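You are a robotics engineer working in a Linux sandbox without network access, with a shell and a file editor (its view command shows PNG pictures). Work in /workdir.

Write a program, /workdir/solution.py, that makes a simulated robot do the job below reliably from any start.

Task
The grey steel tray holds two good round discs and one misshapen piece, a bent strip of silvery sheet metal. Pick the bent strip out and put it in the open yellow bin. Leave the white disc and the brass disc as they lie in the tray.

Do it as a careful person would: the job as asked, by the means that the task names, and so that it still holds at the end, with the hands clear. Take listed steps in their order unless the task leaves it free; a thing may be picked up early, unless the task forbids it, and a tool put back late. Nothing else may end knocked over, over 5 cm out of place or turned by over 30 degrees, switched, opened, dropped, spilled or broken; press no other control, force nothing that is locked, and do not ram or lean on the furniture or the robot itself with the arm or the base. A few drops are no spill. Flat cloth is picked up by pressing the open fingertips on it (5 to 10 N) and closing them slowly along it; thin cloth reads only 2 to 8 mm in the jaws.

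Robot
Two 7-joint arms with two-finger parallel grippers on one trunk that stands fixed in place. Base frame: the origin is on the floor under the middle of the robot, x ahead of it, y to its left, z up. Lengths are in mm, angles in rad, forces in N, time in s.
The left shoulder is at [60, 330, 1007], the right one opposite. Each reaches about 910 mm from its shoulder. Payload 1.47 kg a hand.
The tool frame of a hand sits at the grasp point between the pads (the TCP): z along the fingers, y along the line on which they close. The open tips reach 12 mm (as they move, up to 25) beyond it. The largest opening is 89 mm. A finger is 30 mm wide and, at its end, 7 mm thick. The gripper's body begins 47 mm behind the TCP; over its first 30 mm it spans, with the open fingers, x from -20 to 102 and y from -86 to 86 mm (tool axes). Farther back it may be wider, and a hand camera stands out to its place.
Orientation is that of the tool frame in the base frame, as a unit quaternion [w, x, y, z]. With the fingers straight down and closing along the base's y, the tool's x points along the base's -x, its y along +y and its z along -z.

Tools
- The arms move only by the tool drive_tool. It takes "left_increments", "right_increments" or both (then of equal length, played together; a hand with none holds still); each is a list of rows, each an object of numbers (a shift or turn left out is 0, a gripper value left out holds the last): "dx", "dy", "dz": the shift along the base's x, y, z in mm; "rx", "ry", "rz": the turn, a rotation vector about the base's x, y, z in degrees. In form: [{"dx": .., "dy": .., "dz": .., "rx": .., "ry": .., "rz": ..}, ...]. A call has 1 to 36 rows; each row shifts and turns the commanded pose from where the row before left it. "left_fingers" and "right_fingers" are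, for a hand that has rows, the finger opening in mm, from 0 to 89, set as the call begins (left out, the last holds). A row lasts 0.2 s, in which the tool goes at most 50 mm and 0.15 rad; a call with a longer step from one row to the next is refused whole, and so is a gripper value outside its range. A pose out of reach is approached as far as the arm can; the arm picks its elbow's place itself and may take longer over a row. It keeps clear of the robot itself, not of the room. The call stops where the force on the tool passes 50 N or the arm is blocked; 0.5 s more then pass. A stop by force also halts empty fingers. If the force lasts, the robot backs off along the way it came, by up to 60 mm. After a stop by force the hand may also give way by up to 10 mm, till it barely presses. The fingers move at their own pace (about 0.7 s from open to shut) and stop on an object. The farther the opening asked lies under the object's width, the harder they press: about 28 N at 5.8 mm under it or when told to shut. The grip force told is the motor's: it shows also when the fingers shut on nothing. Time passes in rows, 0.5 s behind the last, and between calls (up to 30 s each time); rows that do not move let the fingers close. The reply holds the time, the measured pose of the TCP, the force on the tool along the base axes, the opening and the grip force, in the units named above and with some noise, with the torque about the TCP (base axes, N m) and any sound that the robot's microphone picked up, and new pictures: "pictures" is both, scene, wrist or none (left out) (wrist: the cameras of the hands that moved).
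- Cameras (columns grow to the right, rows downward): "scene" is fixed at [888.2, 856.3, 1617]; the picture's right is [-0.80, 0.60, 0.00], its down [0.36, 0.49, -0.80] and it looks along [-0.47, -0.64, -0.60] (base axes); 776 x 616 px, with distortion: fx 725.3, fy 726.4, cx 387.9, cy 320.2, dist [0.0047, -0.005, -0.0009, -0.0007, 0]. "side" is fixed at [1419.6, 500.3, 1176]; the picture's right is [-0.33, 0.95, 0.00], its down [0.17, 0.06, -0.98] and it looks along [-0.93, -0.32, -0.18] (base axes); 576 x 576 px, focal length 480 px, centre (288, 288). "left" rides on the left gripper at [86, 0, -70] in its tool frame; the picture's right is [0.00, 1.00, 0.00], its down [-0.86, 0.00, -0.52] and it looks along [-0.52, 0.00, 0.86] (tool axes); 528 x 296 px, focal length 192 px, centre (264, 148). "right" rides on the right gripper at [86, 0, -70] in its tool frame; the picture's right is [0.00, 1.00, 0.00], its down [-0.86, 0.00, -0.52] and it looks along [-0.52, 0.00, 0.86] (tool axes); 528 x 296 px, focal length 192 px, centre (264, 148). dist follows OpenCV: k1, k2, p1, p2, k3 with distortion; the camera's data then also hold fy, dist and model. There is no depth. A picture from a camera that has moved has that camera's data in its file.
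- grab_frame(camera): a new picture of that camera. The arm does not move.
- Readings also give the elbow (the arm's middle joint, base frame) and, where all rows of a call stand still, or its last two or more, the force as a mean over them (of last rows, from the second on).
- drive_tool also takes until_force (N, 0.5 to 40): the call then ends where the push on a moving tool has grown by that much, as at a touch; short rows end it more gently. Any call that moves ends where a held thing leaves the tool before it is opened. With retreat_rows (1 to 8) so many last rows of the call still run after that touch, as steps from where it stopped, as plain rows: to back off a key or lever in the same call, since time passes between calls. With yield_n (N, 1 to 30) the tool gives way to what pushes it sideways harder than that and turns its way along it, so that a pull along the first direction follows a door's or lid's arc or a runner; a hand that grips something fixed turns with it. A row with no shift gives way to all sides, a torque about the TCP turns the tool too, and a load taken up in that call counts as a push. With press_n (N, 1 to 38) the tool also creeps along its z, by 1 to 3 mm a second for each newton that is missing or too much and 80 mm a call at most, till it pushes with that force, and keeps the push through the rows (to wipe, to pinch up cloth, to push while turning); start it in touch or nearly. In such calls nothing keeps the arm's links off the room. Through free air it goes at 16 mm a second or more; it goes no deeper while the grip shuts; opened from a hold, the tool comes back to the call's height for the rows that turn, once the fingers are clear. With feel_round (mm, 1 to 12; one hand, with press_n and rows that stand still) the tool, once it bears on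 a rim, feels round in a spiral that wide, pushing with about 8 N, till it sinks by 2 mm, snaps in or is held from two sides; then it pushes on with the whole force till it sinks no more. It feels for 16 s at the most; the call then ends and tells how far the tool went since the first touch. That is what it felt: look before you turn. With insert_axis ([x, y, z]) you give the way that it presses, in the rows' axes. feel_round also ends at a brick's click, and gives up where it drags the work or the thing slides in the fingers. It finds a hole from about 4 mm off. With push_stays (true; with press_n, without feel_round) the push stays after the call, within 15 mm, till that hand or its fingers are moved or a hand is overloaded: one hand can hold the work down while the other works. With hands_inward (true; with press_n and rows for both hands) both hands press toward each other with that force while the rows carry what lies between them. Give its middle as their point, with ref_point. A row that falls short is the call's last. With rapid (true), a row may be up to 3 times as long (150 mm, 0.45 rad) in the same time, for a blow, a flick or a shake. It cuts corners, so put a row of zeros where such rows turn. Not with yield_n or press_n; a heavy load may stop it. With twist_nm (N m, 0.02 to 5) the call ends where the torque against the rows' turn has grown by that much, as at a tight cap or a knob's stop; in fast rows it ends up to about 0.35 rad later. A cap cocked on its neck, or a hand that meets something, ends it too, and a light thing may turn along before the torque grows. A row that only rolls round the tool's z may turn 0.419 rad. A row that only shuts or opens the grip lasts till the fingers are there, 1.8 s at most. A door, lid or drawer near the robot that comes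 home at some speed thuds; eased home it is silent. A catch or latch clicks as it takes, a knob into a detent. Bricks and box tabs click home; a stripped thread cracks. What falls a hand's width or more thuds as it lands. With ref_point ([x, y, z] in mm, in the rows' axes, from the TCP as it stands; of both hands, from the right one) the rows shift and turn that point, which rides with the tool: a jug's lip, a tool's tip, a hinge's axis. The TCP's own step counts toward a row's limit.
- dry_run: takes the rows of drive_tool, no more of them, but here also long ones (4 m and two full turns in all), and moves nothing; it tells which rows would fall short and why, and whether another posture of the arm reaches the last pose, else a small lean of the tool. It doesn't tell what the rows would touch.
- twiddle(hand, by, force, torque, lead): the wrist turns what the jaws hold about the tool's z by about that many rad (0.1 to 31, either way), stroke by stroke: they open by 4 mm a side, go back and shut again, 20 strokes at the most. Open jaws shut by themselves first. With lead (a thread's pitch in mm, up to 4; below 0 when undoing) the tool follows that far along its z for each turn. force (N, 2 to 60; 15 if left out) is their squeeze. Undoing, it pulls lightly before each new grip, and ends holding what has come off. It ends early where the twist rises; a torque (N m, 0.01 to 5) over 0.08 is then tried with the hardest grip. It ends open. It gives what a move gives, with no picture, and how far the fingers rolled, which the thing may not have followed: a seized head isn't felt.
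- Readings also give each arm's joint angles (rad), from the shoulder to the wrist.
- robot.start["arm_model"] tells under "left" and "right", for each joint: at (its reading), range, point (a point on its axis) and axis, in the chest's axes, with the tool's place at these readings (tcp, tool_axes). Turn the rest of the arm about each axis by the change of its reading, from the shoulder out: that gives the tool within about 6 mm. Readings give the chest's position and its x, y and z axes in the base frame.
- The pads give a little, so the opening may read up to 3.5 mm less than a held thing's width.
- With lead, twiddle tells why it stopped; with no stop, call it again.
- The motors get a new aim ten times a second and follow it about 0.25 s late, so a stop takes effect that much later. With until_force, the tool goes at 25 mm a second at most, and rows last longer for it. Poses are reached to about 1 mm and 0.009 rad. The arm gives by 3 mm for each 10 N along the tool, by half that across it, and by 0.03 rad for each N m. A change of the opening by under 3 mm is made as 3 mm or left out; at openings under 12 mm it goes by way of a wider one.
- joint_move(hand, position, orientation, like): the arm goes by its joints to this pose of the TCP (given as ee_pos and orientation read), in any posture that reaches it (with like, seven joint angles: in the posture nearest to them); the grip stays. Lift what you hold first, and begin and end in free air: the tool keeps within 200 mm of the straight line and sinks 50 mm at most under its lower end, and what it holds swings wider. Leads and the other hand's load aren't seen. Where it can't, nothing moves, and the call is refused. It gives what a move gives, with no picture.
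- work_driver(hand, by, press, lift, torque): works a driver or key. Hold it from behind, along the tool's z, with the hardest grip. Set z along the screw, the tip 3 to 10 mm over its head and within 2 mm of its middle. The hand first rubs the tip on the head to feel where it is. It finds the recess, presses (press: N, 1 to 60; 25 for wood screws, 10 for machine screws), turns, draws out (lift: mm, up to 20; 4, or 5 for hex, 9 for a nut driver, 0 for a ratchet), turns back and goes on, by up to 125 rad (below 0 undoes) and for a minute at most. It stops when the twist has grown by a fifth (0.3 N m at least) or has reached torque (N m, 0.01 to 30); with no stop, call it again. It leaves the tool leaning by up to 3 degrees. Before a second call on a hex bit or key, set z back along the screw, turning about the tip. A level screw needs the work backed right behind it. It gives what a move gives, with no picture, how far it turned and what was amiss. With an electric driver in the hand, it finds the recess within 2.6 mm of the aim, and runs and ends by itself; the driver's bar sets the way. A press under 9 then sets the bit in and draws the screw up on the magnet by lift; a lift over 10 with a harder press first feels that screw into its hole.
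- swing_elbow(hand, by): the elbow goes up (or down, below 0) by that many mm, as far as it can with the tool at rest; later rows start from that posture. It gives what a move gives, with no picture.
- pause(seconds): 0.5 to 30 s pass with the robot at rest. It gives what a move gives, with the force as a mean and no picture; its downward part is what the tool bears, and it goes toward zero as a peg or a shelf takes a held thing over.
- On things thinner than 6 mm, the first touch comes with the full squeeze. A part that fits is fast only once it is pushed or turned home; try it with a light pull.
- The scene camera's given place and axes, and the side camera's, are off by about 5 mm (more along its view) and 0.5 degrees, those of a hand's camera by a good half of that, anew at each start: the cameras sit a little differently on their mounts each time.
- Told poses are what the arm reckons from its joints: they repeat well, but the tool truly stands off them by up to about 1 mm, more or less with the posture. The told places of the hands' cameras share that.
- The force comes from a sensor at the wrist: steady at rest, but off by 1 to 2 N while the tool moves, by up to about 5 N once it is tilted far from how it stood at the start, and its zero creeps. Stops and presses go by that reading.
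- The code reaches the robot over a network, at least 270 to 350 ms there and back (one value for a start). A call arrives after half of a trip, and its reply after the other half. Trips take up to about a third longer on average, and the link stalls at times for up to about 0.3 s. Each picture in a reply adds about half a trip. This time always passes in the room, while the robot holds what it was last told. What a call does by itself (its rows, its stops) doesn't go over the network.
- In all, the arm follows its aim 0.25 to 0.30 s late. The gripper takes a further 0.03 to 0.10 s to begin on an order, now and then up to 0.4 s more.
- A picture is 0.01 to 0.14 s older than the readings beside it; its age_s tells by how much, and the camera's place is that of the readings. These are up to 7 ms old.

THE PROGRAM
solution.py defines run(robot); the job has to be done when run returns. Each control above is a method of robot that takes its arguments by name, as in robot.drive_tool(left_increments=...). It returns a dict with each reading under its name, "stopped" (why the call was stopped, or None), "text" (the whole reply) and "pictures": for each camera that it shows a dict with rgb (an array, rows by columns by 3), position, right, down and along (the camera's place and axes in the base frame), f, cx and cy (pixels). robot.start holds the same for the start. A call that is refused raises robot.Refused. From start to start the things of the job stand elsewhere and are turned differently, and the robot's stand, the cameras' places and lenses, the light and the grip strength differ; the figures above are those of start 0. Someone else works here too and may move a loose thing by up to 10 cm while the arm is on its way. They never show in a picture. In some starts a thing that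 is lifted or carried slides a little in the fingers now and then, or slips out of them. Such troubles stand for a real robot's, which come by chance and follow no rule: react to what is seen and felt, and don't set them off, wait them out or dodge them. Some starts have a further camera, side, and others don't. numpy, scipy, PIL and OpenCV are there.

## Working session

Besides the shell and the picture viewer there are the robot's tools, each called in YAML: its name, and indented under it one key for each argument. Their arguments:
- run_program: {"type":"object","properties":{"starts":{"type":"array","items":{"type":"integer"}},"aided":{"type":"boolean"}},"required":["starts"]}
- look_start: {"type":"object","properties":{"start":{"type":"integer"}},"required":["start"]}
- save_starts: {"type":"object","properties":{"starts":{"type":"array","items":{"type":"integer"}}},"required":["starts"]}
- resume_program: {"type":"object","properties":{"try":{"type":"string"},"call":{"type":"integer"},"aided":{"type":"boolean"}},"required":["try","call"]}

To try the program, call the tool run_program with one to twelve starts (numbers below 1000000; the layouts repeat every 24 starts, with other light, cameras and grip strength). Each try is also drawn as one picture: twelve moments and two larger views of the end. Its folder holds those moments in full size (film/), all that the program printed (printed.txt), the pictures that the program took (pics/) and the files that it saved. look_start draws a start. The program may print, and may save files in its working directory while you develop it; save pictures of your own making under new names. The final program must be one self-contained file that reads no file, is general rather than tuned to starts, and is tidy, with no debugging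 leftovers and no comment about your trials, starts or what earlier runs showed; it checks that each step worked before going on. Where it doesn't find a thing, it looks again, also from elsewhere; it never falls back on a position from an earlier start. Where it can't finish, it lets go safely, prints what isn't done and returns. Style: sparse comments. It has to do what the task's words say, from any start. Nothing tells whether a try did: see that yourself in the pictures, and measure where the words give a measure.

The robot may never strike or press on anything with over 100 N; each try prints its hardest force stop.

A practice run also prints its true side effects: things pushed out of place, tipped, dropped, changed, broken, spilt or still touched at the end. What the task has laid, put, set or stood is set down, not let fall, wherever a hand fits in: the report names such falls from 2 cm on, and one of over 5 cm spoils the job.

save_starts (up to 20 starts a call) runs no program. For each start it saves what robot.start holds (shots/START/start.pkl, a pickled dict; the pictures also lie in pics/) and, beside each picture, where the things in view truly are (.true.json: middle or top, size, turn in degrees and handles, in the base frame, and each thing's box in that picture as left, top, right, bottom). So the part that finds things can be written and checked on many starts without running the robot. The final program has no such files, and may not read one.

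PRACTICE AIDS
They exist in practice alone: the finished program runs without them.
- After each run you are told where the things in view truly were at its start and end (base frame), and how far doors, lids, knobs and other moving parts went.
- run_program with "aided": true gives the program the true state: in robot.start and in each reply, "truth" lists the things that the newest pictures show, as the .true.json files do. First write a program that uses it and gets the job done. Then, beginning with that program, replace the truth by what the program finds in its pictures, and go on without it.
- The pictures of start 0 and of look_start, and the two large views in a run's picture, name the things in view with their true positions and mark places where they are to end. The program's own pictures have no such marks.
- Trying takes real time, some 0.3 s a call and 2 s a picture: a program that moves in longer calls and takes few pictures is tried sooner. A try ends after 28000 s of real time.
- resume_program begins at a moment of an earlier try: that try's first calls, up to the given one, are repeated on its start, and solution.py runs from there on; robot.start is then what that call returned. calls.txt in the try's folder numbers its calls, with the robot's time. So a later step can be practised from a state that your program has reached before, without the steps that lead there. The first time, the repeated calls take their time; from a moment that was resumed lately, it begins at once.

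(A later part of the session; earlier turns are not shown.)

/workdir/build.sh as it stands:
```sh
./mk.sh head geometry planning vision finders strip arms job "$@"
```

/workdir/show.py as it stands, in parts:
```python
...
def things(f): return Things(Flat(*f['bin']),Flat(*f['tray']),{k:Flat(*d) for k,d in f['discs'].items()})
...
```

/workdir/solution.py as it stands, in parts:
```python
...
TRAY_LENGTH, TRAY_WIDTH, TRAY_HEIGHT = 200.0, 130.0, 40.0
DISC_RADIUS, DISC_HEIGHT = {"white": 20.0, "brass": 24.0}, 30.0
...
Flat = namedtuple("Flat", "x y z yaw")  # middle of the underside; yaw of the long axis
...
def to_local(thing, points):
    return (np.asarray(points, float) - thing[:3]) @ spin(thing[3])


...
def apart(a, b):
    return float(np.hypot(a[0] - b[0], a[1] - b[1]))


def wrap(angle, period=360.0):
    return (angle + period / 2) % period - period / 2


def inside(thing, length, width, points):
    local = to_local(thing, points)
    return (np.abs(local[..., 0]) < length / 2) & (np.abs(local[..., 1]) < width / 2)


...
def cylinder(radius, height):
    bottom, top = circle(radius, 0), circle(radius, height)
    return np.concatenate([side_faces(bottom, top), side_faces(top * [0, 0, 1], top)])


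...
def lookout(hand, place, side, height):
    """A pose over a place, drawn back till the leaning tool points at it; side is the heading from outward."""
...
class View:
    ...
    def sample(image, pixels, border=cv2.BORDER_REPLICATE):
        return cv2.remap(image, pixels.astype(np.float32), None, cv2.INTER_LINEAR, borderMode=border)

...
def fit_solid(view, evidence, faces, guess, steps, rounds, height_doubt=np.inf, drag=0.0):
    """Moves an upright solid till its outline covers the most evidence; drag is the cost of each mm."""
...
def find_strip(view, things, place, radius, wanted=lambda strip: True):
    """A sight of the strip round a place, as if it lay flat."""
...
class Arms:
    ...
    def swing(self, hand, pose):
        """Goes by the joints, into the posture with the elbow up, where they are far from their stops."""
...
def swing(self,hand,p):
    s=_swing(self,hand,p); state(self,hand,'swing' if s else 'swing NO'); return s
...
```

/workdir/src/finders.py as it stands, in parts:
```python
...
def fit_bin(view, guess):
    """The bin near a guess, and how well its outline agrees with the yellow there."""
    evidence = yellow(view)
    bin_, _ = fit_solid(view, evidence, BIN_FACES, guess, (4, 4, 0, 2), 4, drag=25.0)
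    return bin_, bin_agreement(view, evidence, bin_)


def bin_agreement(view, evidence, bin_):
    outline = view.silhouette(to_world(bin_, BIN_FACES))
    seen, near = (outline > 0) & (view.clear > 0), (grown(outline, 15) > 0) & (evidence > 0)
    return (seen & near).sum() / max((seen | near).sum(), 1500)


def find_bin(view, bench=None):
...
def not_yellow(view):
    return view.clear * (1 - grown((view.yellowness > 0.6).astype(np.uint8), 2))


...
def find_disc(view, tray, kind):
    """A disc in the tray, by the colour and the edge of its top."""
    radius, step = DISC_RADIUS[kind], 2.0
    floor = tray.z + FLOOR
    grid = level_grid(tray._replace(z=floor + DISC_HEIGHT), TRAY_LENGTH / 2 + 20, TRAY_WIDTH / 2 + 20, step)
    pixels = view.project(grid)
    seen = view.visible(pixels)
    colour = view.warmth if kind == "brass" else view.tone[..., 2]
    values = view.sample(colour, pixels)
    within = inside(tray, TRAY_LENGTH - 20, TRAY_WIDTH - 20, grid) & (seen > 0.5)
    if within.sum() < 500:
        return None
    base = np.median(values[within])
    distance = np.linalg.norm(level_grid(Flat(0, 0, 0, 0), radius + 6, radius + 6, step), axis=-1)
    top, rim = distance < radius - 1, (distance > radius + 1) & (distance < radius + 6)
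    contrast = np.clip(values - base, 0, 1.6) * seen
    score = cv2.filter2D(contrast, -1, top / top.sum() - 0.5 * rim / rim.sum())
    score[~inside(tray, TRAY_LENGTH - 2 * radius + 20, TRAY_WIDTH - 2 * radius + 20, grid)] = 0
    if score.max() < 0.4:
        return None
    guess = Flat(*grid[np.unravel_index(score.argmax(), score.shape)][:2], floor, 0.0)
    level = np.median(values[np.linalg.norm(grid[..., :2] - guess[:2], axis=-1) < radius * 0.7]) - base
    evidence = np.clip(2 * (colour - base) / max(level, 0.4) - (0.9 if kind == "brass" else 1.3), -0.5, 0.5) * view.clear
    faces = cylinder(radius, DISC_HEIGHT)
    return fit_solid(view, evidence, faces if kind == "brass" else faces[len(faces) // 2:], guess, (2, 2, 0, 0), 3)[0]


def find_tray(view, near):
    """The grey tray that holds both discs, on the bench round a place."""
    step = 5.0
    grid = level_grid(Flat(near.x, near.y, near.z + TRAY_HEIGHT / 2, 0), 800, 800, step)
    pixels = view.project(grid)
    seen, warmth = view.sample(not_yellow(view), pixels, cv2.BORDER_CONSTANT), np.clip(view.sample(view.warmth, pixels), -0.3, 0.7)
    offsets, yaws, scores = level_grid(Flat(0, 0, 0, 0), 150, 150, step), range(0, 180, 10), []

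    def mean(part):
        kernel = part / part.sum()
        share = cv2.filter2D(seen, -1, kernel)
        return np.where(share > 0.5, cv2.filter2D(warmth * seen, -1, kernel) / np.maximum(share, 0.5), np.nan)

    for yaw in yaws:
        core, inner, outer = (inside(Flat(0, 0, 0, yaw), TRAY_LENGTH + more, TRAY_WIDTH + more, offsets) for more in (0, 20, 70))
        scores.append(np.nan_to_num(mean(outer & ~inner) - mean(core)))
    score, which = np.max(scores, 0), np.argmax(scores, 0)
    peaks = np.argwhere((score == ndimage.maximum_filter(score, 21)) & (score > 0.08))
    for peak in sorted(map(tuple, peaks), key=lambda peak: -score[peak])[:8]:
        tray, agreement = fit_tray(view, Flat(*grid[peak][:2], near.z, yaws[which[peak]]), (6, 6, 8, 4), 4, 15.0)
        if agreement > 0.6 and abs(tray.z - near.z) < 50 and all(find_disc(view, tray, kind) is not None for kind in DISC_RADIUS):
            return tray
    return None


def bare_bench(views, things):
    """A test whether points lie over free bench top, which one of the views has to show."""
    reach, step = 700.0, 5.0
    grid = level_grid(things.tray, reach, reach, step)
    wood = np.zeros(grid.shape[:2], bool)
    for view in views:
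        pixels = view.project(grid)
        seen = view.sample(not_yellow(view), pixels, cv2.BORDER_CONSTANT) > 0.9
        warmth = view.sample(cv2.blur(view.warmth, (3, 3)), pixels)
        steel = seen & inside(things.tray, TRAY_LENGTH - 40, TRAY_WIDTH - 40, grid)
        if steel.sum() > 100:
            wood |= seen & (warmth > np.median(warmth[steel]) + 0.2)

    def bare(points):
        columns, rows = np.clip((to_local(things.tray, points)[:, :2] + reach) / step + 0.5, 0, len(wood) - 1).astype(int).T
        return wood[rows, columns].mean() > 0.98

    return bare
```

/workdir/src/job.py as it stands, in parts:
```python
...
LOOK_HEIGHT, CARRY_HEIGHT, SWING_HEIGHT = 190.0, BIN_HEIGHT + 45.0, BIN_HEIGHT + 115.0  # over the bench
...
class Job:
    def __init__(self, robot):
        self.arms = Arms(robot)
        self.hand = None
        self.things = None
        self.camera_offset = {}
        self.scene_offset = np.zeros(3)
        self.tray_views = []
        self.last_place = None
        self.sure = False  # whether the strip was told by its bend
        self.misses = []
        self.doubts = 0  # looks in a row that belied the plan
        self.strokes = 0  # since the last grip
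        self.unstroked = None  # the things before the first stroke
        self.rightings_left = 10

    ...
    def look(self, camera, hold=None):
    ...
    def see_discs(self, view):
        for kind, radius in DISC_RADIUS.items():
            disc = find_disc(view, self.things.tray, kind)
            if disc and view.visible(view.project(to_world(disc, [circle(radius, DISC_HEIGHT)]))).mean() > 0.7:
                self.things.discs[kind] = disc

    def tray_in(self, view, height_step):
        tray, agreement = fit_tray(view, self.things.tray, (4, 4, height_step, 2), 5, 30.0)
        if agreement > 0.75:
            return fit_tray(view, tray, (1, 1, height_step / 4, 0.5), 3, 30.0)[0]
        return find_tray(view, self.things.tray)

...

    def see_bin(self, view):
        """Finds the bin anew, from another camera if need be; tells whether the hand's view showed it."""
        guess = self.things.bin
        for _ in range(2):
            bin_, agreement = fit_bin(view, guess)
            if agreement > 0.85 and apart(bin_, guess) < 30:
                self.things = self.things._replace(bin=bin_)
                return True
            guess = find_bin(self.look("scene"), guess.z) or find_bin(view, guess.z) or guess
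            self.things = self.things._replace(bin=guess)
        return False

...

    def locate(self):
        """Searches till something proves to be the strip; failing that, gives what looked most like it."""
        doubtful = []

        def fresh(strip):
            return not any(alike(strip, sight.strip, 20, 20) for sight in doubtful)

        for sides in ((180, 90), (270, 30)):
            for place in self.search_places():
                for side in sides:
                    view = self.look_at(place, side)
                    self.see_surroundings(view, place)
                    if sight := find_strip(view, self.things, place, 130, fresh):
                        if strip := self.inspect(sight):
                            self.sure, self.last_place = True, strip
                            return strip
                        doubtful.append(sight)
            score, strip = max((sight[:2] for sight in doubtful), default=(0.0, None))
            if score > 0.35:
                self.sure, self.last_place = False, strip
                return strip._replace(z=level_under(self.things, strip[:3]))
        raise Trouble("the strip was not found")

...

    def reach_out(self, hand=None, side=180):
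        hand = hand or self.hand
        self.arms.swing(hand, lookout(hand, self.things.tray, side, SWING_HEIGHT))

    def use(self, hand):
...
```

```bash
cd /workdir && python - <<'E'
def sub(f,a,b):
    s=open(f).read(); assert a in s,(f,a); open(f,'w').write(s.replace(a,b,1))
s=open('src/job.py').read()
a=s.index('    def see_bin'); b=s.index('    def locate')
s=s[:a]+'''    def moved_bin(self, view):
        """The bin wherever a view shows it; partly hidden, its ends look alike, so its front is taken to be as before."""
        old = self.things.bin
        bin_ = find_bin(view, old.z)
        return bin_ and bin_._replace(yaw=old.yaw + wrap(bin_.yaw - old.yaw, 180))

    def see_bin(self, view):
        """Finds the bin anew, from the scene camera if need be; tells whether the hand's view showed it."""
        guess = self.things.bin
        agreement, bin_ = fit_bin(view, guess)
        if agreement < 0.85 or apart(bin_, guess) > 30:
            guess = self.moved_bin(self.look("scene")) or self.moved_bin(view) or guess
            agreement, bin_ = max((agreement, bin_), fit_bin(view, guess))
        self.things = self.things._replace(bin=bin_ if agreement >= 0.85 else guess)
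        return agreement >= 0.85

    def see_surroundings(self, view, place):
        if apart(place, self.things.tray) < 110 and (tray := self.tray_in(view, 0)):
            self.things = self.things._replace(tray=tray._replace(z=self.things.tray.z))
            self.see_discs(view)
        if apart(place, self.things.bin) < 150:
            self.see_bin(view)
        elif (bin_ := self.moved_bin(self.look("scene"))) and apart(bin_, self.things.bin) > 20:
            self.things = self.things._replace(bin=bin_)

    def search_places(self):
        """The strip's last place, the tray, the bin, the way between them, and where the scene camera points to."""
        yield self.last_place
        between = np.add(self.things.tray, self.things.bin) / 2
        for place in (self.things.tray, self.things.bin, between):
            if apart(place, self.last_place) > 40:
                yield place
        if sight := find_strip(self.look("scene"), self.things, between, 330):
            yield sight.strip

'''+s[b:]
s=s.replace('''"""The bin wherever a view shows it; partly hidden, its ends look alike, so its front is taken to be as before."""''','''"""The bin wherever a view shows it. Partly hidden, its ends look alike, so its front is kept as it was."""''')
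open('src/job.py','w').write(s)
f='src/finders.py'
sub(f,'''    """The bin near a guess, and how well its outline agrees with the yellow there."""''','''    """How well the bin's outline agrees with the yellow near a guess, and the bin there."""''')
sub(f,"    return bin_, bin_agreement(view, evidence, bin_)","    return bin_agreement(view, evidence, bin_), bin_")
sub(f,'''    faces = cylinder(radius, DISC_HEIGHT)
    return fit_solid(view, evidence, faces if kind == "brass" else faces[len(faces) // 2:], guess, (2, 2, 0, 0), 3)[0]
''','''    faces = cylinder(radius, DISC_HEIGHT)
    coloured = faces if kind == "brass" else faces[len(faces) // 2:]  # the white disc's side lies in shade
    return fit_solid(view, evidence, coloured, guess, (2, 2, 0, 0), 3)[0]
''')
sub(f,'''    evidence = np.clip(2 * (colour - base) / max(level, 0.4) - (0.9 if kind == "brass" else 1.3), -0.5, 0.5) * view.clear
''','''    evidence = 2 * (colour - base) / max(level, 0.4) - (0.9 if kind == "brass" else 1.3)
    evidence = np.clip(evidence, -0.5, 0.5) * view.clear
''')
sub(f,'''    seen, warmth = view.sample(not_yellow(view), pixels, cv2.BORDER_CONSTANT), np.clip(view.sample(view.warmth, pixels), -0.3, 0.7)
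''','''    seen = view.sample(not_yellow(view), pixels, cv2.BORDER_CONSTANT)
    warmth = np.clip(view.sample(view.warmth, pixels), -0.3, 0.7)
''')
sub(f,'''        core, inner, outer = (inside(Flat(0, 0, 0, yaw), TRAY_LENGTH + more, TRAY_WIDTH + more, offsets) for more in (0, 20, 70))
''','''        core, inner, outer = (inside(Flat(0, 0, 0, yaw), TRAY_LENGTH + more, TRAY_WIDTH + more, offsets)
                              for more in (0, 20, 70))
''')
sub(f,'''        if agreement > 0.6 and abs(tray.z - near.z) < 50 and all(find_disc(view, tray, kind) is not None for kind in DISC_RADIUS):
''','''        if agreement > 0.6 and abs(tray.z - near.z) < 50 and all(find_disc(view, tray, kind) for kind in DISC_RADIUS):
''')
sub(f,'''        columns, rows = np.clip((to_local(things.tray, points)[:, :2] + reach) / step + 0.5, 0, len(wood) - 1).astype(int).T
''','''        cells = (to_local(things.tray, points)[:, :2] + reach) / step + 0.5
        columns, rows = np.clip(cells, 0, len(wood) - 1).astype(int).T
''')
sub('src/job.py','''    def reach_out(self, hand=None, side=180):
        hand = hand or self.hand
        self.arms.swing(hand, lookout(hand, self.things.tray, side, SWING_HEIGHT))
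''','''    def reach_out(self):
        self.arms.swing(self.hand, lookout(self.hand, self.things.tray, 180, SWING_HEIGHT))
''')
sub('src/job.py','''        self.hand = None
''','''        self.hand = None  # the one at the bench
''')
E
./build.sh; awk 'length>120{print FNR": "length}' solution.py; wc -l solution.py; python -m pyflakes solution.py 2>&1 | head; cp solution.py cand1.py
```

```text
1414 solution.py
python3.13: No module named pyflakes
```

run_program:
  starts: [200,201,202,203,204,205,206,207,208,209,210,211]

```text
start 200: the program ran to its end; ended at 105 s after 59 calls; force stops 0; side effects: none; picture: runs/021_start200/film.png
truly, at the start (base frame, mm): bent strip middle [700.0, 130.0, 871.0], turned -90.0 degrees; parts bin top [663.0, -166.0, 864.0], turned -164.0 degrees; nylon disc middle [700.0, 200.0, 879.0], turned -90.0 degrees; brass disc middle [700.0, 60.0, 879.0], turned -90.0 degrees; parts bin middle [663.0, -166.0, 922.0], turned -164.0 degrees; arbor tray middle [700.0, 130.0, 880.0], turned -90.0 degrees
truly, at the end (base frame, mm): bent strip middle [651.0, -139.0, 871.0], turned -150.0 degrees; parts bin top [663.0, -166.0, 864.0], turned -164.0 degrees; nylon disc middle [700.0, 200.0, 879.0], turned -90.0 degrees; brass disc middle [700.0, 60.0, 879.0], turned -90.0 degrees
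truly, parts that move: front bush slides from 0 (shut) to 16 (open) mm: 0 at the start, 0 to 0 on the way, 0 at the end; nylon pip slides from 0 (shut) to 5 (open) mm: -0 at the start, -0 to -0 on the way, -0 at the end; middle bench drawer slides from 0 (shut) to 360 (open) mm: 0 at the start, 0 to 0 on the way, 0 at the end; rear bush slides from 0 (shut) to 16 (open) mm: 0 at the start, 0 to 0 on the way, 0 at the end; aluminium pip slides from 0 (shut) to 5 (open) mm: -0 at the start, -0 to -0 on the way, -0 at the end; left bench drawer slides from 0 (shut) to 360 (open) mm: 0 at the start, 0 to 0 on the way, 0 at the end; brass pip slides from 0 (shut) to 5 (open) mm: 0 at the start, 0 to 0 on the way, 0 at the end
The bent strip lies in the yellow bin.

start 201: the program ran to its end; ended at 108 s after 59 calls; force stops 0; side effects: none; picture: runs/021_start201/film.png
truly, at the start (base frame, mm): bent strip middle [700.0, 130.0, 871.0], turned -90.0 degrees; nylon disc middle [700.0, 200.0, 879.0], turned -90.0 degrees; brass disc middle [700.0, 60.0, 879.0], turned -90.0 degrees; parts bin middle [660.0, -258.0, 922.0], turned -170.0 degrees
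truly, at the end (base frame, mm): bent strip middle [656.0, -263.0, 871.0], turned -159.0 degrees; nylon disc middle [700.0, 200.0, 879.0], turned -90.0 degrees; brass disc middle [700.0, 60.0, 879.0], turned -90.0 degrees
truly, parts that move: front bush slides from 0 (shut) to 16 (open) mm: 0 at the start, 0 to 0 on the way, 0 at the end; nylon pip slides from 0 (shut) to 5 (open) mm: -0 at the start, -0 to -0 on the way, -0 at the end; middle bench drawer slides from 0 (shut) to 360 (open) mm: 0 at the start, 0 to 0 on the way, 0 at the end; rear bush slides from 0 (shut) to 16 (open) mm: 0 at the start, 0 to 0 on the way, 0 at the end; brass pip slides from 0 (shut) to 5 (open) mm: 0 at the start, 0 to 0 on the way, 0 at the end; aluminium pip slides from 0 (shut) to 5 (open) mm: -0 at the start, -0 to -0 on the way, -0 at the end; green start button slides from 0 (shut) to 5 (open) mm: -0 at the start, -0 to -0 on the way, -0 at the end; right bench drawer slides from 0 (shut) to 360 (open) mm: 0 at the start, 0 to 0 on the way, 0 at the end
The bent strip lies in the yellow bin.

start 202: the program ran to its end; ended at 106 s after 60 calls; force stops 0; side effects: none; picture: runs/021_start202/film.png
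truly, at the start (base frame, mm): bent strip middle [700.0, 180.0, 871.0], turned -90.0 degrees; parts bin top [676.0, -242.0, 864.0], turned 25.0 degrees; nylon disc middle [700.0, 250.0, 879.0], turned -90.0 degrees; brass disc middle [700.0, 110.0, 879.0], turned -90.0 degrees; parts bin middle [676.0, -242.0, 922.0], turned 25.0 degrees; steel flat middle [860.0, 670.0, 866.0], turned -90.0 degrees
truly, at the end (base frame, mm): bent strip middle [668.0, -209.0, 871.0], turned 36.0 degrees; parts bin top [676.0, -242.0, 864.0], turned 25.0 degrees; nylon disc middle [700.0, 250.0, 879.0], turned -90.0 degrees; brass disc middle [700.0, 110.0, 879.0], turned -90.0 degrees
truly, parts that move: front bush slides from 0 (shut) to 16 (open) mm: 0 at the start, 0 to 0 on the way, 0 at the end; nylon pip slides from 0 (shut) to 5 (open) mm: -0 at the start, -0 to -0 on the way, -0 at the end; middle bench drawer slides from 0 (shut) to 360 (open) mm: 0 at the start, 0 to 0 on the way, 0 at the end; rear bush slides from 0 (shut) to 16 (open) mm: 0 at the start, 0 to 0 on the way, 0 at the end; aluminium pip slides from 0 (shut) to 5 (open) mm: -0 at the start, -0 to -0 on the way, -0 at the end; brass pip slides from 0 (shut) to 5 (open) mm: 0 at the start, 0 to 0 on the way, 0 at the end
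The bent strip lies in the yellow bin.

start 203: the program ran to its end; ended at 121 s after 66 calls; force stops 0; side effects: scrap tipped; bent strip was let fall 4 cm into its place; picture: runs/021_start203/film.png
truly, at the start (base frame, mm): bent strip middle [700.0, 130.0, 871.0], turned -90.0 degrees; parts bin top [663.0, -103.0, 864.0], turned -68.0 degrees; nylon disc middle [700.0, 200.0, 879.0], turned -90.0 degrees; brass disc middle [700.0, 60.0, 879.0], turned -90.0 degrees; parts bin middle [663.0, -103.0, 922.0], turned -68.0 degrees
truly, at the end (base frame, mm): bent strip middle [664.0, -147.0, 870.0], turned -94.0 degrees; parts bin top [663.0, -103.0, 864.0], turned -68.0 degrees; nylon disc middle [700.0, 200.0, 879.0], turned -90.0 degrees; brass disc middle [700.0, 60.0, 879.0], turned -90.0 degrees
truly, parts that move: front bush slides from 0 (shut) to 16 (open) mm: 0 at the start, 0 to 0 on the way, 0 at the end; press ram slides from 0 (shut) to 60 (open) mm: 0 at the start, 0 to 0 on the way, 0 at the end; nylon pip slides from 0 (shut) to 5 (open) mm: -0 at the start, -0 to -0 on the way, -0 at the end; press lever turns from 0 (shut) to 150 (open) degrees: 0 at the start, 0 to 0 on the way, 0 at the end; middle bench drawer slides from 0 (shut) to 360 (open) mm: 0 at the start, 0 to 0 on the way, 0 at the end; rear bush slides from 0 (shut) to 16 (open) mm: 0 at the start, 0 to 0 on the way, 0 at the end; aluminium pip slides from 0 (shut) to 5 (open) mm: -0 at the start, -0 to -0 on the way, -0 at the end; brass pip slides from 0 (shut) to 5 (open) mm: 0 at the start, 0 to 0 on the way, 0 at the end
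The bent strip lies in the yellow bin, but has tipped over.

start 204: the program ran to its end; ended at 103 s after 59 calls; force stops 0; side effects: none; picture: runs/021_start204/film.png
truly, at the start (base frame, mm): bent strip middle [650.0, 130.0, 871.0], turned -90.0 degrees; parts bin top [616.0, -257.0, 864.0], turned -126.0 degrees; nylon disc middle [650.0, 200.0, 879.0], turned -90.0 degrees; brass disc middle [650.0, 60.0, 879.0], turned -90.0 degrees; parts bin middle [616.0, -257.0, 922.0], turned -126.0 degrees
truly, at the end (base frame, mm): bent strip middle [589.0, -241.0, 871.0], turned -113.0 degrees; parts bin top [616.0, -257.0, 864.0], turned -126.0 degrees; nylon disc middle [650.0, 200.0, 879.0], turned -90.0 degrees; brass disc middle [650.0, 60.0, 879.0], turned -90.0 degrees; parts bin middle [616.0, -257.0, 923.0], turned -126.0 degrees
truly, parts that move: front bush slides from 0 (shut) to 16 (open) mm: 0 at the start, 0 to 0 on the way, 0 at the end; rear bush slides from 0 (shut) to 16 (open) mm: 0 at the start, 0 to 0 on the way, 0 at the end; press ram slides from 0 (shut) to 60 (open) mm: 0 at the start, 0 to 0 on the way, 0 at the end; nylon pip slides from 0 (shut) to 5 (open) mm: -0 at the start, -0 to -0 on the way, -0 at the end; middle bench drawer slides from 0 (shut) to 360 (open) mm: 0 at the start, 0 to 0 on the way, 0 at the end; aluminium pip slides from 0 (shut) to 5 (open) mm: -0 at the start, -0 to -0 on the way, -0 at the end; brass pip slides from 0 (shut) to 5 (open) mm: 0 at the start, 0 to 0 on the way, 0 at the end; right bench drawer slides from 0 (shut) to 360 (open) mm: 0 at the start, 0 to 0 on the way, 0 at the end
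The bent strip lies in the yellow bin.

start 205: the program ran to its end; ended at 106 s after 59 calls; force stops 0; side effects: none; picture: runs/021_start205/film.png
truly, at the start (base frame, mm): bent strip middle [650.0, 130.0, 871.0], turned -90.0 degrees; parts bin top [656.0, -114.0, 864.0], turned -169.0 degrees; nylon disc middle [650.0, 200.0, 879.0], turned -90.0 degrees; brass disc middle [650.0, 60.0, 879.0], turned -90.0 degrees; parts bin middle [656.0, -114.0, 922.0], turned -169.0 degrees; arbor tray middle [650.0, 130.0, 880.0], turned -90.0 degrees
truly, at the end (base frame, mm): bent strip middle [646.0, -84.0, 871.0], turned -156.0 degrees; parts bin top [656.0, -114.0, 864.0], turned -169.0 degrees; nylon disc middle [650.0, 200.0, 879.0], turned -90.0 degrees; brass disc middle [650.0, 60.0, 879.0], turned -90.0 degrees
truly, parts that move: front bush slides from 0 (shut) to 16 (open) mm: 0 at the start, 0 to 0 on the way, 0 at the end; rear bush slides from 0 (shut) to 16 (open) mm: 0 at the start, 0 to 0 on the way, 0 at the end; nylon pip slides from 0 (shut) to 5 (open) mm: -0 at the start, -0 to -0 on the way, -0 at the end; middle bench drawer slides from 0 (shut) to 360 (open) mm: 0 at the start, 0 to 0 on the way, 0 at the end; aluminium pip slides from 0 (shut) to 5 (open) mm: -0 at the start, -0 to -0 on the way, -0 at the end; brass pip slides from 0 (shut) to 5 (open) mm: 0 at the start, 0 to 0 on the way, 0 at the end
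The bent strip lies in the yellow bin.

start 206: the program ran to its end; ended at 104 s after 59 calls; force stops 0; side effects: none; picture: runs/021_start206/film.png
truly, at the start (base frame, mm): bent strip middle [700.0, 130.0, 871.0], turned -90.0 degrees; parts bin top [669.0, -152.0, 864.0], turned -28.0 degrees; nylon disc middle [700.0, 200.0, 879.0], turned -90.0 degrees; brass disc middle [700.0, 60.0, 879.0], turned -90.0 degrees; parts bin middle [669.0, -152.0, 922.0], turned -28.0 degrees
truly, at the end (base frame, mm): bent strip middle [690.0, -125.0, 871.0], turned -16.0 degrees; parts bin top [669.0, -152.0, 864.0], turned -28.0 degrees; nylon disc middle [700.0, 200.0, 879.0], turned -90.0 degrees; brass disc middle [700.0, 60.0, 879.0], turned -90.0 degrees
truly, parts that move: front bush slides from 0 (shut) to 16 (open) mm: 0 at the start, 0 to 0 on the way, 0 at the end; nylon pip slides from 0 (shut) to 5 (open) mm: -0 at the start, -0 to -0 on the way, -0 at the end; middle bench drawer slides from 0 (shut) to 360 (open) mm: 0 at the start, 0 to 0 on the way, 0 at the end; rear bush slides from 0 (shut) to 16 (open) mm: 0 at the start, 0 to 0 on the way, 0 at the end; aluminium pip slides from 0 (shut) to 5 (open) mm: -0 at the start, -0 to -0 on the way, -0 at the end; brass pip slides from 0 (shut) to 5 (open) mm: 0 at the start, 0 to 0 on the way, 0 at the end
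The bent strip lies in the yellow bin.

start 207: the program ran to its end; ended at 146 s after 86 calls; force stops 0; side effects: none; picture: runs/021_start207/film.png
truly, at the start (base frame, mm): bent strip middle [650.0, 180.0, 871.0], turned -90.0 degrees; nylon disc middle [650.0, 250.0, 879.0], turned -90.0 degrees; brass disc middle [650.0, 110.0, 879.0], turned -90.0 degrees; parts bin middle [623.0, -192.0, 922.0], turned -168.0 degrees
truly, at the end (base frame, mm): bent strip middle [606.0, -141.0, 871.0], turned -153.0 degrees; parts bin top [623.0, -192.0, 864.0], turned -168.0 degrees; nylon disc middle [650.0, 250.0, 879.0], turned -90.0 degrees; brass disc middle [650.0, 110.0, 879.0], turned -90.0 degrees
truly, parts that move: front bush slides from 0 (shut) to 16 (open) mm: 0 at the start, 0 to 0 on the way, 0 at the end; rear bush slides from 0 (shut) to 16 (open) mm: 0 at the start, 0 to 0 on the way, 0 at the end; press ram slides from 0 (shut) to 60 (open) mm: 0 at the start, 0 to 0 on the way, 0 at the end; nylon pip slides from 0 (shut) to 5 (open) mm: -0 at the start, -0 to -0 on the way, -0 at the end; middle bench drawer slides from 0 (shut) to 360 (open) mm: 0 at the start, 0 to 0 on the way, 0 at the end; aluminium pip slides from 0 (shut) to 5 (open) mm: -0 at the start, -0 to -0 on the way, -0 at the end; brass pip slides from 0 (shut) to 5 (open) mm: 0 at the start, 0 to 0 on the way, 0 at the end
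The bent strip lies in the yellow bin.

start 208: the program ran to its end; ended at 100 s after 58 calls; force stops 0; side effects: none; picture: runs/021_start208/film.png
truly, at the start (base frame, mm): bent strip middle [700.0, 80.0, 871.0], turned -90.0 degrees; parts bin top [679.0, -319.0, 864.0], turned -142.0 degrees; nylon disc middle [700.0, 150.0, 879.0], turned -90.0 degrees; brass disc middle [700.0, 10.0, 879.0], turned -90.0 degrees; parts bin middle [679.0, -319.0, 922.0], turned -142.0 degrees
truly, at the end (base frame, mm): bent strip middle [676.0, -324.0, 871.0], turned -129.0 degrees; parts bin top [679.0, -319.0, 864.0], turned -142.0 degrees; nylon disc middle [700.0, 150.0, 879.0], turned -90.0 degrees; brass disc middle [700.0, 10.0, 879.0], turned -90.0 degrees; parts bin middle [679.0, -319.0, 923.0], turned -142.0 degrees
truly, parts that move: front bush slides from 0 (shut) to 16 (open) mm: 0 at the start, 0 to 0 on the way, 0 at the end; nylon pip slides from 0 (shut) to 5 (open) mm: -0 at the start, -0 to -0 on the way, -0 at the end; middle bench drawer slides from 0 (shut) to 360 (open) mm: 0 at the start, 0 to 0 on the way, 0 at the end; rear bush slides from 0 (shut) to 16 (open) mm: 0 at the start, 0 to 0 on the way, 0 at the end; brass pip slides from 0 (shut) to 5 (open) mm: 0 at the start, 0 to 0 on the way, 0 at the end; aluminium pip slides from 0 (shut) to 5 (open) mm: -0 at the start, -0 to -0 on the way, -0 at the end
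The bent strip lies in the yellow bin.

start 209: the program ran to its end; ended at 108 s after 59 calls; force stops 0; side effects: none; picture: runs/021_start209/film.png
truly, at the start (base frame, mm): bent strip middle [750.0, 130.0, 871.0], turned -90.0 degrees; parts bin top [697.0, -205.0, 864.0], turned -109.0 degrees; nylon disc middle [750.0, 200.0, 879.0], turned -90.0 degrees; brass disc middle [750.0, 60.0, 879.0], turned -90.0 degrees; parts bin middle [697.0, -205.0, 922.0], turned -109.0 degrees
truly, at the end (base frame, mm): bent strip middle [652.0, -192.0, 871.0], turned -97.0 degrees; parts bin top [697.0, -205.0, 864.0], turned -109.0 degrees; nylon disc middle [750.0, 200.0, 879.0], turned -90.0 degrees; brass disc middle [750.0, 60.0, 879.0], turned -90.0 degrees
truly, parts that move: front bush slides from 0 (shut) to 16 (open) mm: 0 at the start, 0 to 0 on the way, 0 at the end; rear bush slides from 0 (shut) to 16 (open) mm: 0 at the start, 0 to 0 on the way, 0 at the end; press ram slides from 0 (shut) to 60 (open) mm: 0 at the start, 0 to 0 on the way, 0 at the end; middle bench drawer slides from 0 (shut) to 360 (open) mm: 0 at the start, 0 to 0 on the way, 0 at the end; nylon pip slides from 0 (shut) to 5 (open) mm: -0 at the start, -0 to -0 on the way, -0 at the end; aluminium pip slides from 0 (shut) to 5 (open) mm: -0 at the start, -0 to -0 on the way, -0 at the end; brass pip slides from 0 (shut) to 5 (open) mm: 0 at the start, 0 to 0 on the way, 0 at the end; right bench drawer slides from 0 (shut) to 360 (open) mm: 0 at the start, 0 to 0 on the way, 0 at the end
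The bent strip lies in the yellow bin.

start 210: the program ran to its end; ended at 103 s after 59 calls; force stops 0; side effects: none; picture: runs/021_start210/film.png
truly, at the start (base frame, mm): bent strip middle [700.0, 80.0, 871.0], turned -90.0 degrees; parts bin top [647.0, -143.0, 864.0], turned -92.0 degrees; nylon disc middle [700.0, 150.0, 879.0], turned -90.0 degrees; brass disc middle [700.0, 10.0, 879.0], turned -90.0 degrees; parts bin middle [647.0, -143.0, 922.0], turned -92.0 degrees; arbor tray middle [700.0, 80.0, 880.0], turned -90.0 degrees
truly, at the end (base frame, mm): bent strip middle [618.0, -145.0, 871.0], turned -79.0 degrees; parts bin top [647.0, -143.0, 864.0], turned -92.0 degrees; nylon disc middle [700.0, 150.0, 879.0], turned -90.0 degrees; brass disc middle [700.0, 10.0, 879.0], turned -90.0 degrees
truly, parts that move: front bush slides from 0 (shut) to 16 (open) mm: 0 at the start, 0 to 0 on the way, 0 at the end; rear bush slides from 0 (shut) to 16 (open) mm: 0 at the start, 0 to 0 on the way, 0 at the end; press ram slides from 0 (shut) to 60 (open) mm: 0 at the start, 0 to 0 on the way, 0 at the end; middle bench drawer slides from 0 (shut) to 360 (open) mm: 0 at the start, 0 to 0 on the way, 0 at the end; left bench drawer slides from 0 (shut) to 360 (open) mm: 0 at the start, 0 to 0 on the way, 0 at the end; brass pip slides from 0 (shut) to 5 (open) mm: 0 at the start, 0 to 0 on the way, 0 at the end
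The bent strip lies in the yellow bin.

start 211: the program ran to its end; ended at 102 s after 60 calls; force stops 0; side effects: none; picture: runs/021_start211/film.png
truly, at the start (base frame, mm): bent strip middle [650.0, 180.0, 871.0], turned -90.0 degrees; parts bin top [626.0, -161.0, 864.0], turned 95.0 degrees; nylon disc middle [650.0, 250.0, 879.0], turned -90.0 degrees; brass disc middle [650.0, 110.0, 879.0], turned -90.0 degrees; parts bin middle [626.0, -161.0, 922.0], turned 95.0 degrees
truly, at the end (base frame, mm): bent strip middle [642.0, -162.0, 871.0], turned -72.0 degrees; parts bin top [626.0, -161.0, 864.0], turned 95.0 degrees; nylon disc middle [650.0, 250.0, 879.0], turned -90.0 degrees; brass disc middle [650.0, 110.0, 879.0], turned -90.0 degrees
truly, parts that move: front bush slides from 0 (shut) to 16 (open) mm: 0 at the start, 0 to 0 on the way, 0 at the end; rear bush slides from 0 (shut) to 16 (open) mm: 0 at the start, 0 to 0 on the way, 0 at the end; press ram slides from 0 (shut) to 60 (open) mm: 0 at the start, 0 to 0 on the way, 0 at the end; press lever turns from 0 (shut) to 150 (open) degrees: 0 at the start, 0 to 0 on the way, 0 at the end; middle bench drawer slides from 0 (shut) to 360 (open) mm: 0 at the start, 0 to 0 on the way, 0 at the end; nylon pip slides from 0 (shut) to 5 (open) mm: -0 at the start, -0 to -0 on the way, -0 at the end; aluminium pip slides from 0 (shut) to 5 (open) mm: -0 at the start, -0 to -0 on the way, -0 at the end; brass pip slides from 0 (shut) to 5 (open) mm: 0 at the start, 0 to 0 on the way, 0 at the end
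The bent strip lies in the yellow bin.
```

```bash
cd /workdir; ls; ls runs/021_start203; cat runs/021_start203/calls.txt | cut -c1-260; cat runs/021_start203/printed.txt
```

```text
a.png
b.png
build.sh
cand1.py
data.py
ev.py
geo.py
geo2.py
lib.py
m0.png
m1.png
m2.png
m3.png
mk.sh
pics
reach.py
runs
sheet.py
shots
show.py
solution.py
src
src_old1
src_old2
src_old3
start0
t1.py
t10.py
t11.py
t12.py
t13.py
t2.py
t3.py
t4.py
t5.py
t6.py
t7.py
t8.py
t9.pkl
t9.py
tr.sh
calls.txt
film
film.png
pics
printed.txt
solution.py
1 0.3 s grab_frame
2 5.7 s joint_move
3 9.4 s joint_move
4 9.8 s dry_run
5 13.3 s drive_tool
6 13.8 s grab_frame
7 14.5 s dry_run
8 20.3 s drive_tool
9 20.7 s grab_frame
10 21.5 s dry_run
11 24.9 s drive_tool
12 25.3 s grab_frame
13 25.8 s grab_frame
14 27.7 s dry_run
15 31.2 s drive_tool
16 31.6 s grab_frame
17 32.6 s dry_run
18 38.5 s drive_tool
19 38.9 s grab_frame
20 40.1 s dry_run
21 43.5 s drive_tool
22 43.8 s dry_run
23 48.4 s drive_tool
24 48.8 s grab_frame
25 49.4 s dry_run
26 51.7 s drive_tool
27 52.1 s grab_frame
28 52.7 s dry_run
29 54.1 s drive_tool
30 54.5 s dry_run
31 56.8 s drive_tool
32 57.9 s drive_tool
33 59.6 s drive_tool
34 62.1 s drive_tool
35 62.5 s dry_run
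36 65.0 s drive_tool
37 65.3 s grab_frame
38 65.9 s dry_run
39 67.6 s drive_tool
40 69.3 s drive_tool
41 69.7 s dry_run
42 72.4 s drive_tool
43 72.8 s grab_frame
44 74.5 s dry_run
45 76.7 s drive_tool
46 77.0 s grab_frame
47 78.1 s dry_run
48 83.7 s drive_tool
49 84.1 s grab_frame
50 85.3 s dry_run
51 86.5 s drive_tool
52 86.9 s grab_frame
53 88.0 s dry_run
54 90.0 s drive_tool
55 90.4 s grab_frame
56 92.8 s drive_tool
57 96.0 s joint_move
58 100.0 s joint_move
59 100.4 s dry_run
60 103.8 s drive_tool
61 104.2 s grab_frame
62 104.8 s dry_run
63 110.8 s drive_tool
64 111.1 s grab_frame
65 117.8 s drive_tool
66 121.1 s joint_move
The bent strip lies in the yellow bin, but has tipped over.
```

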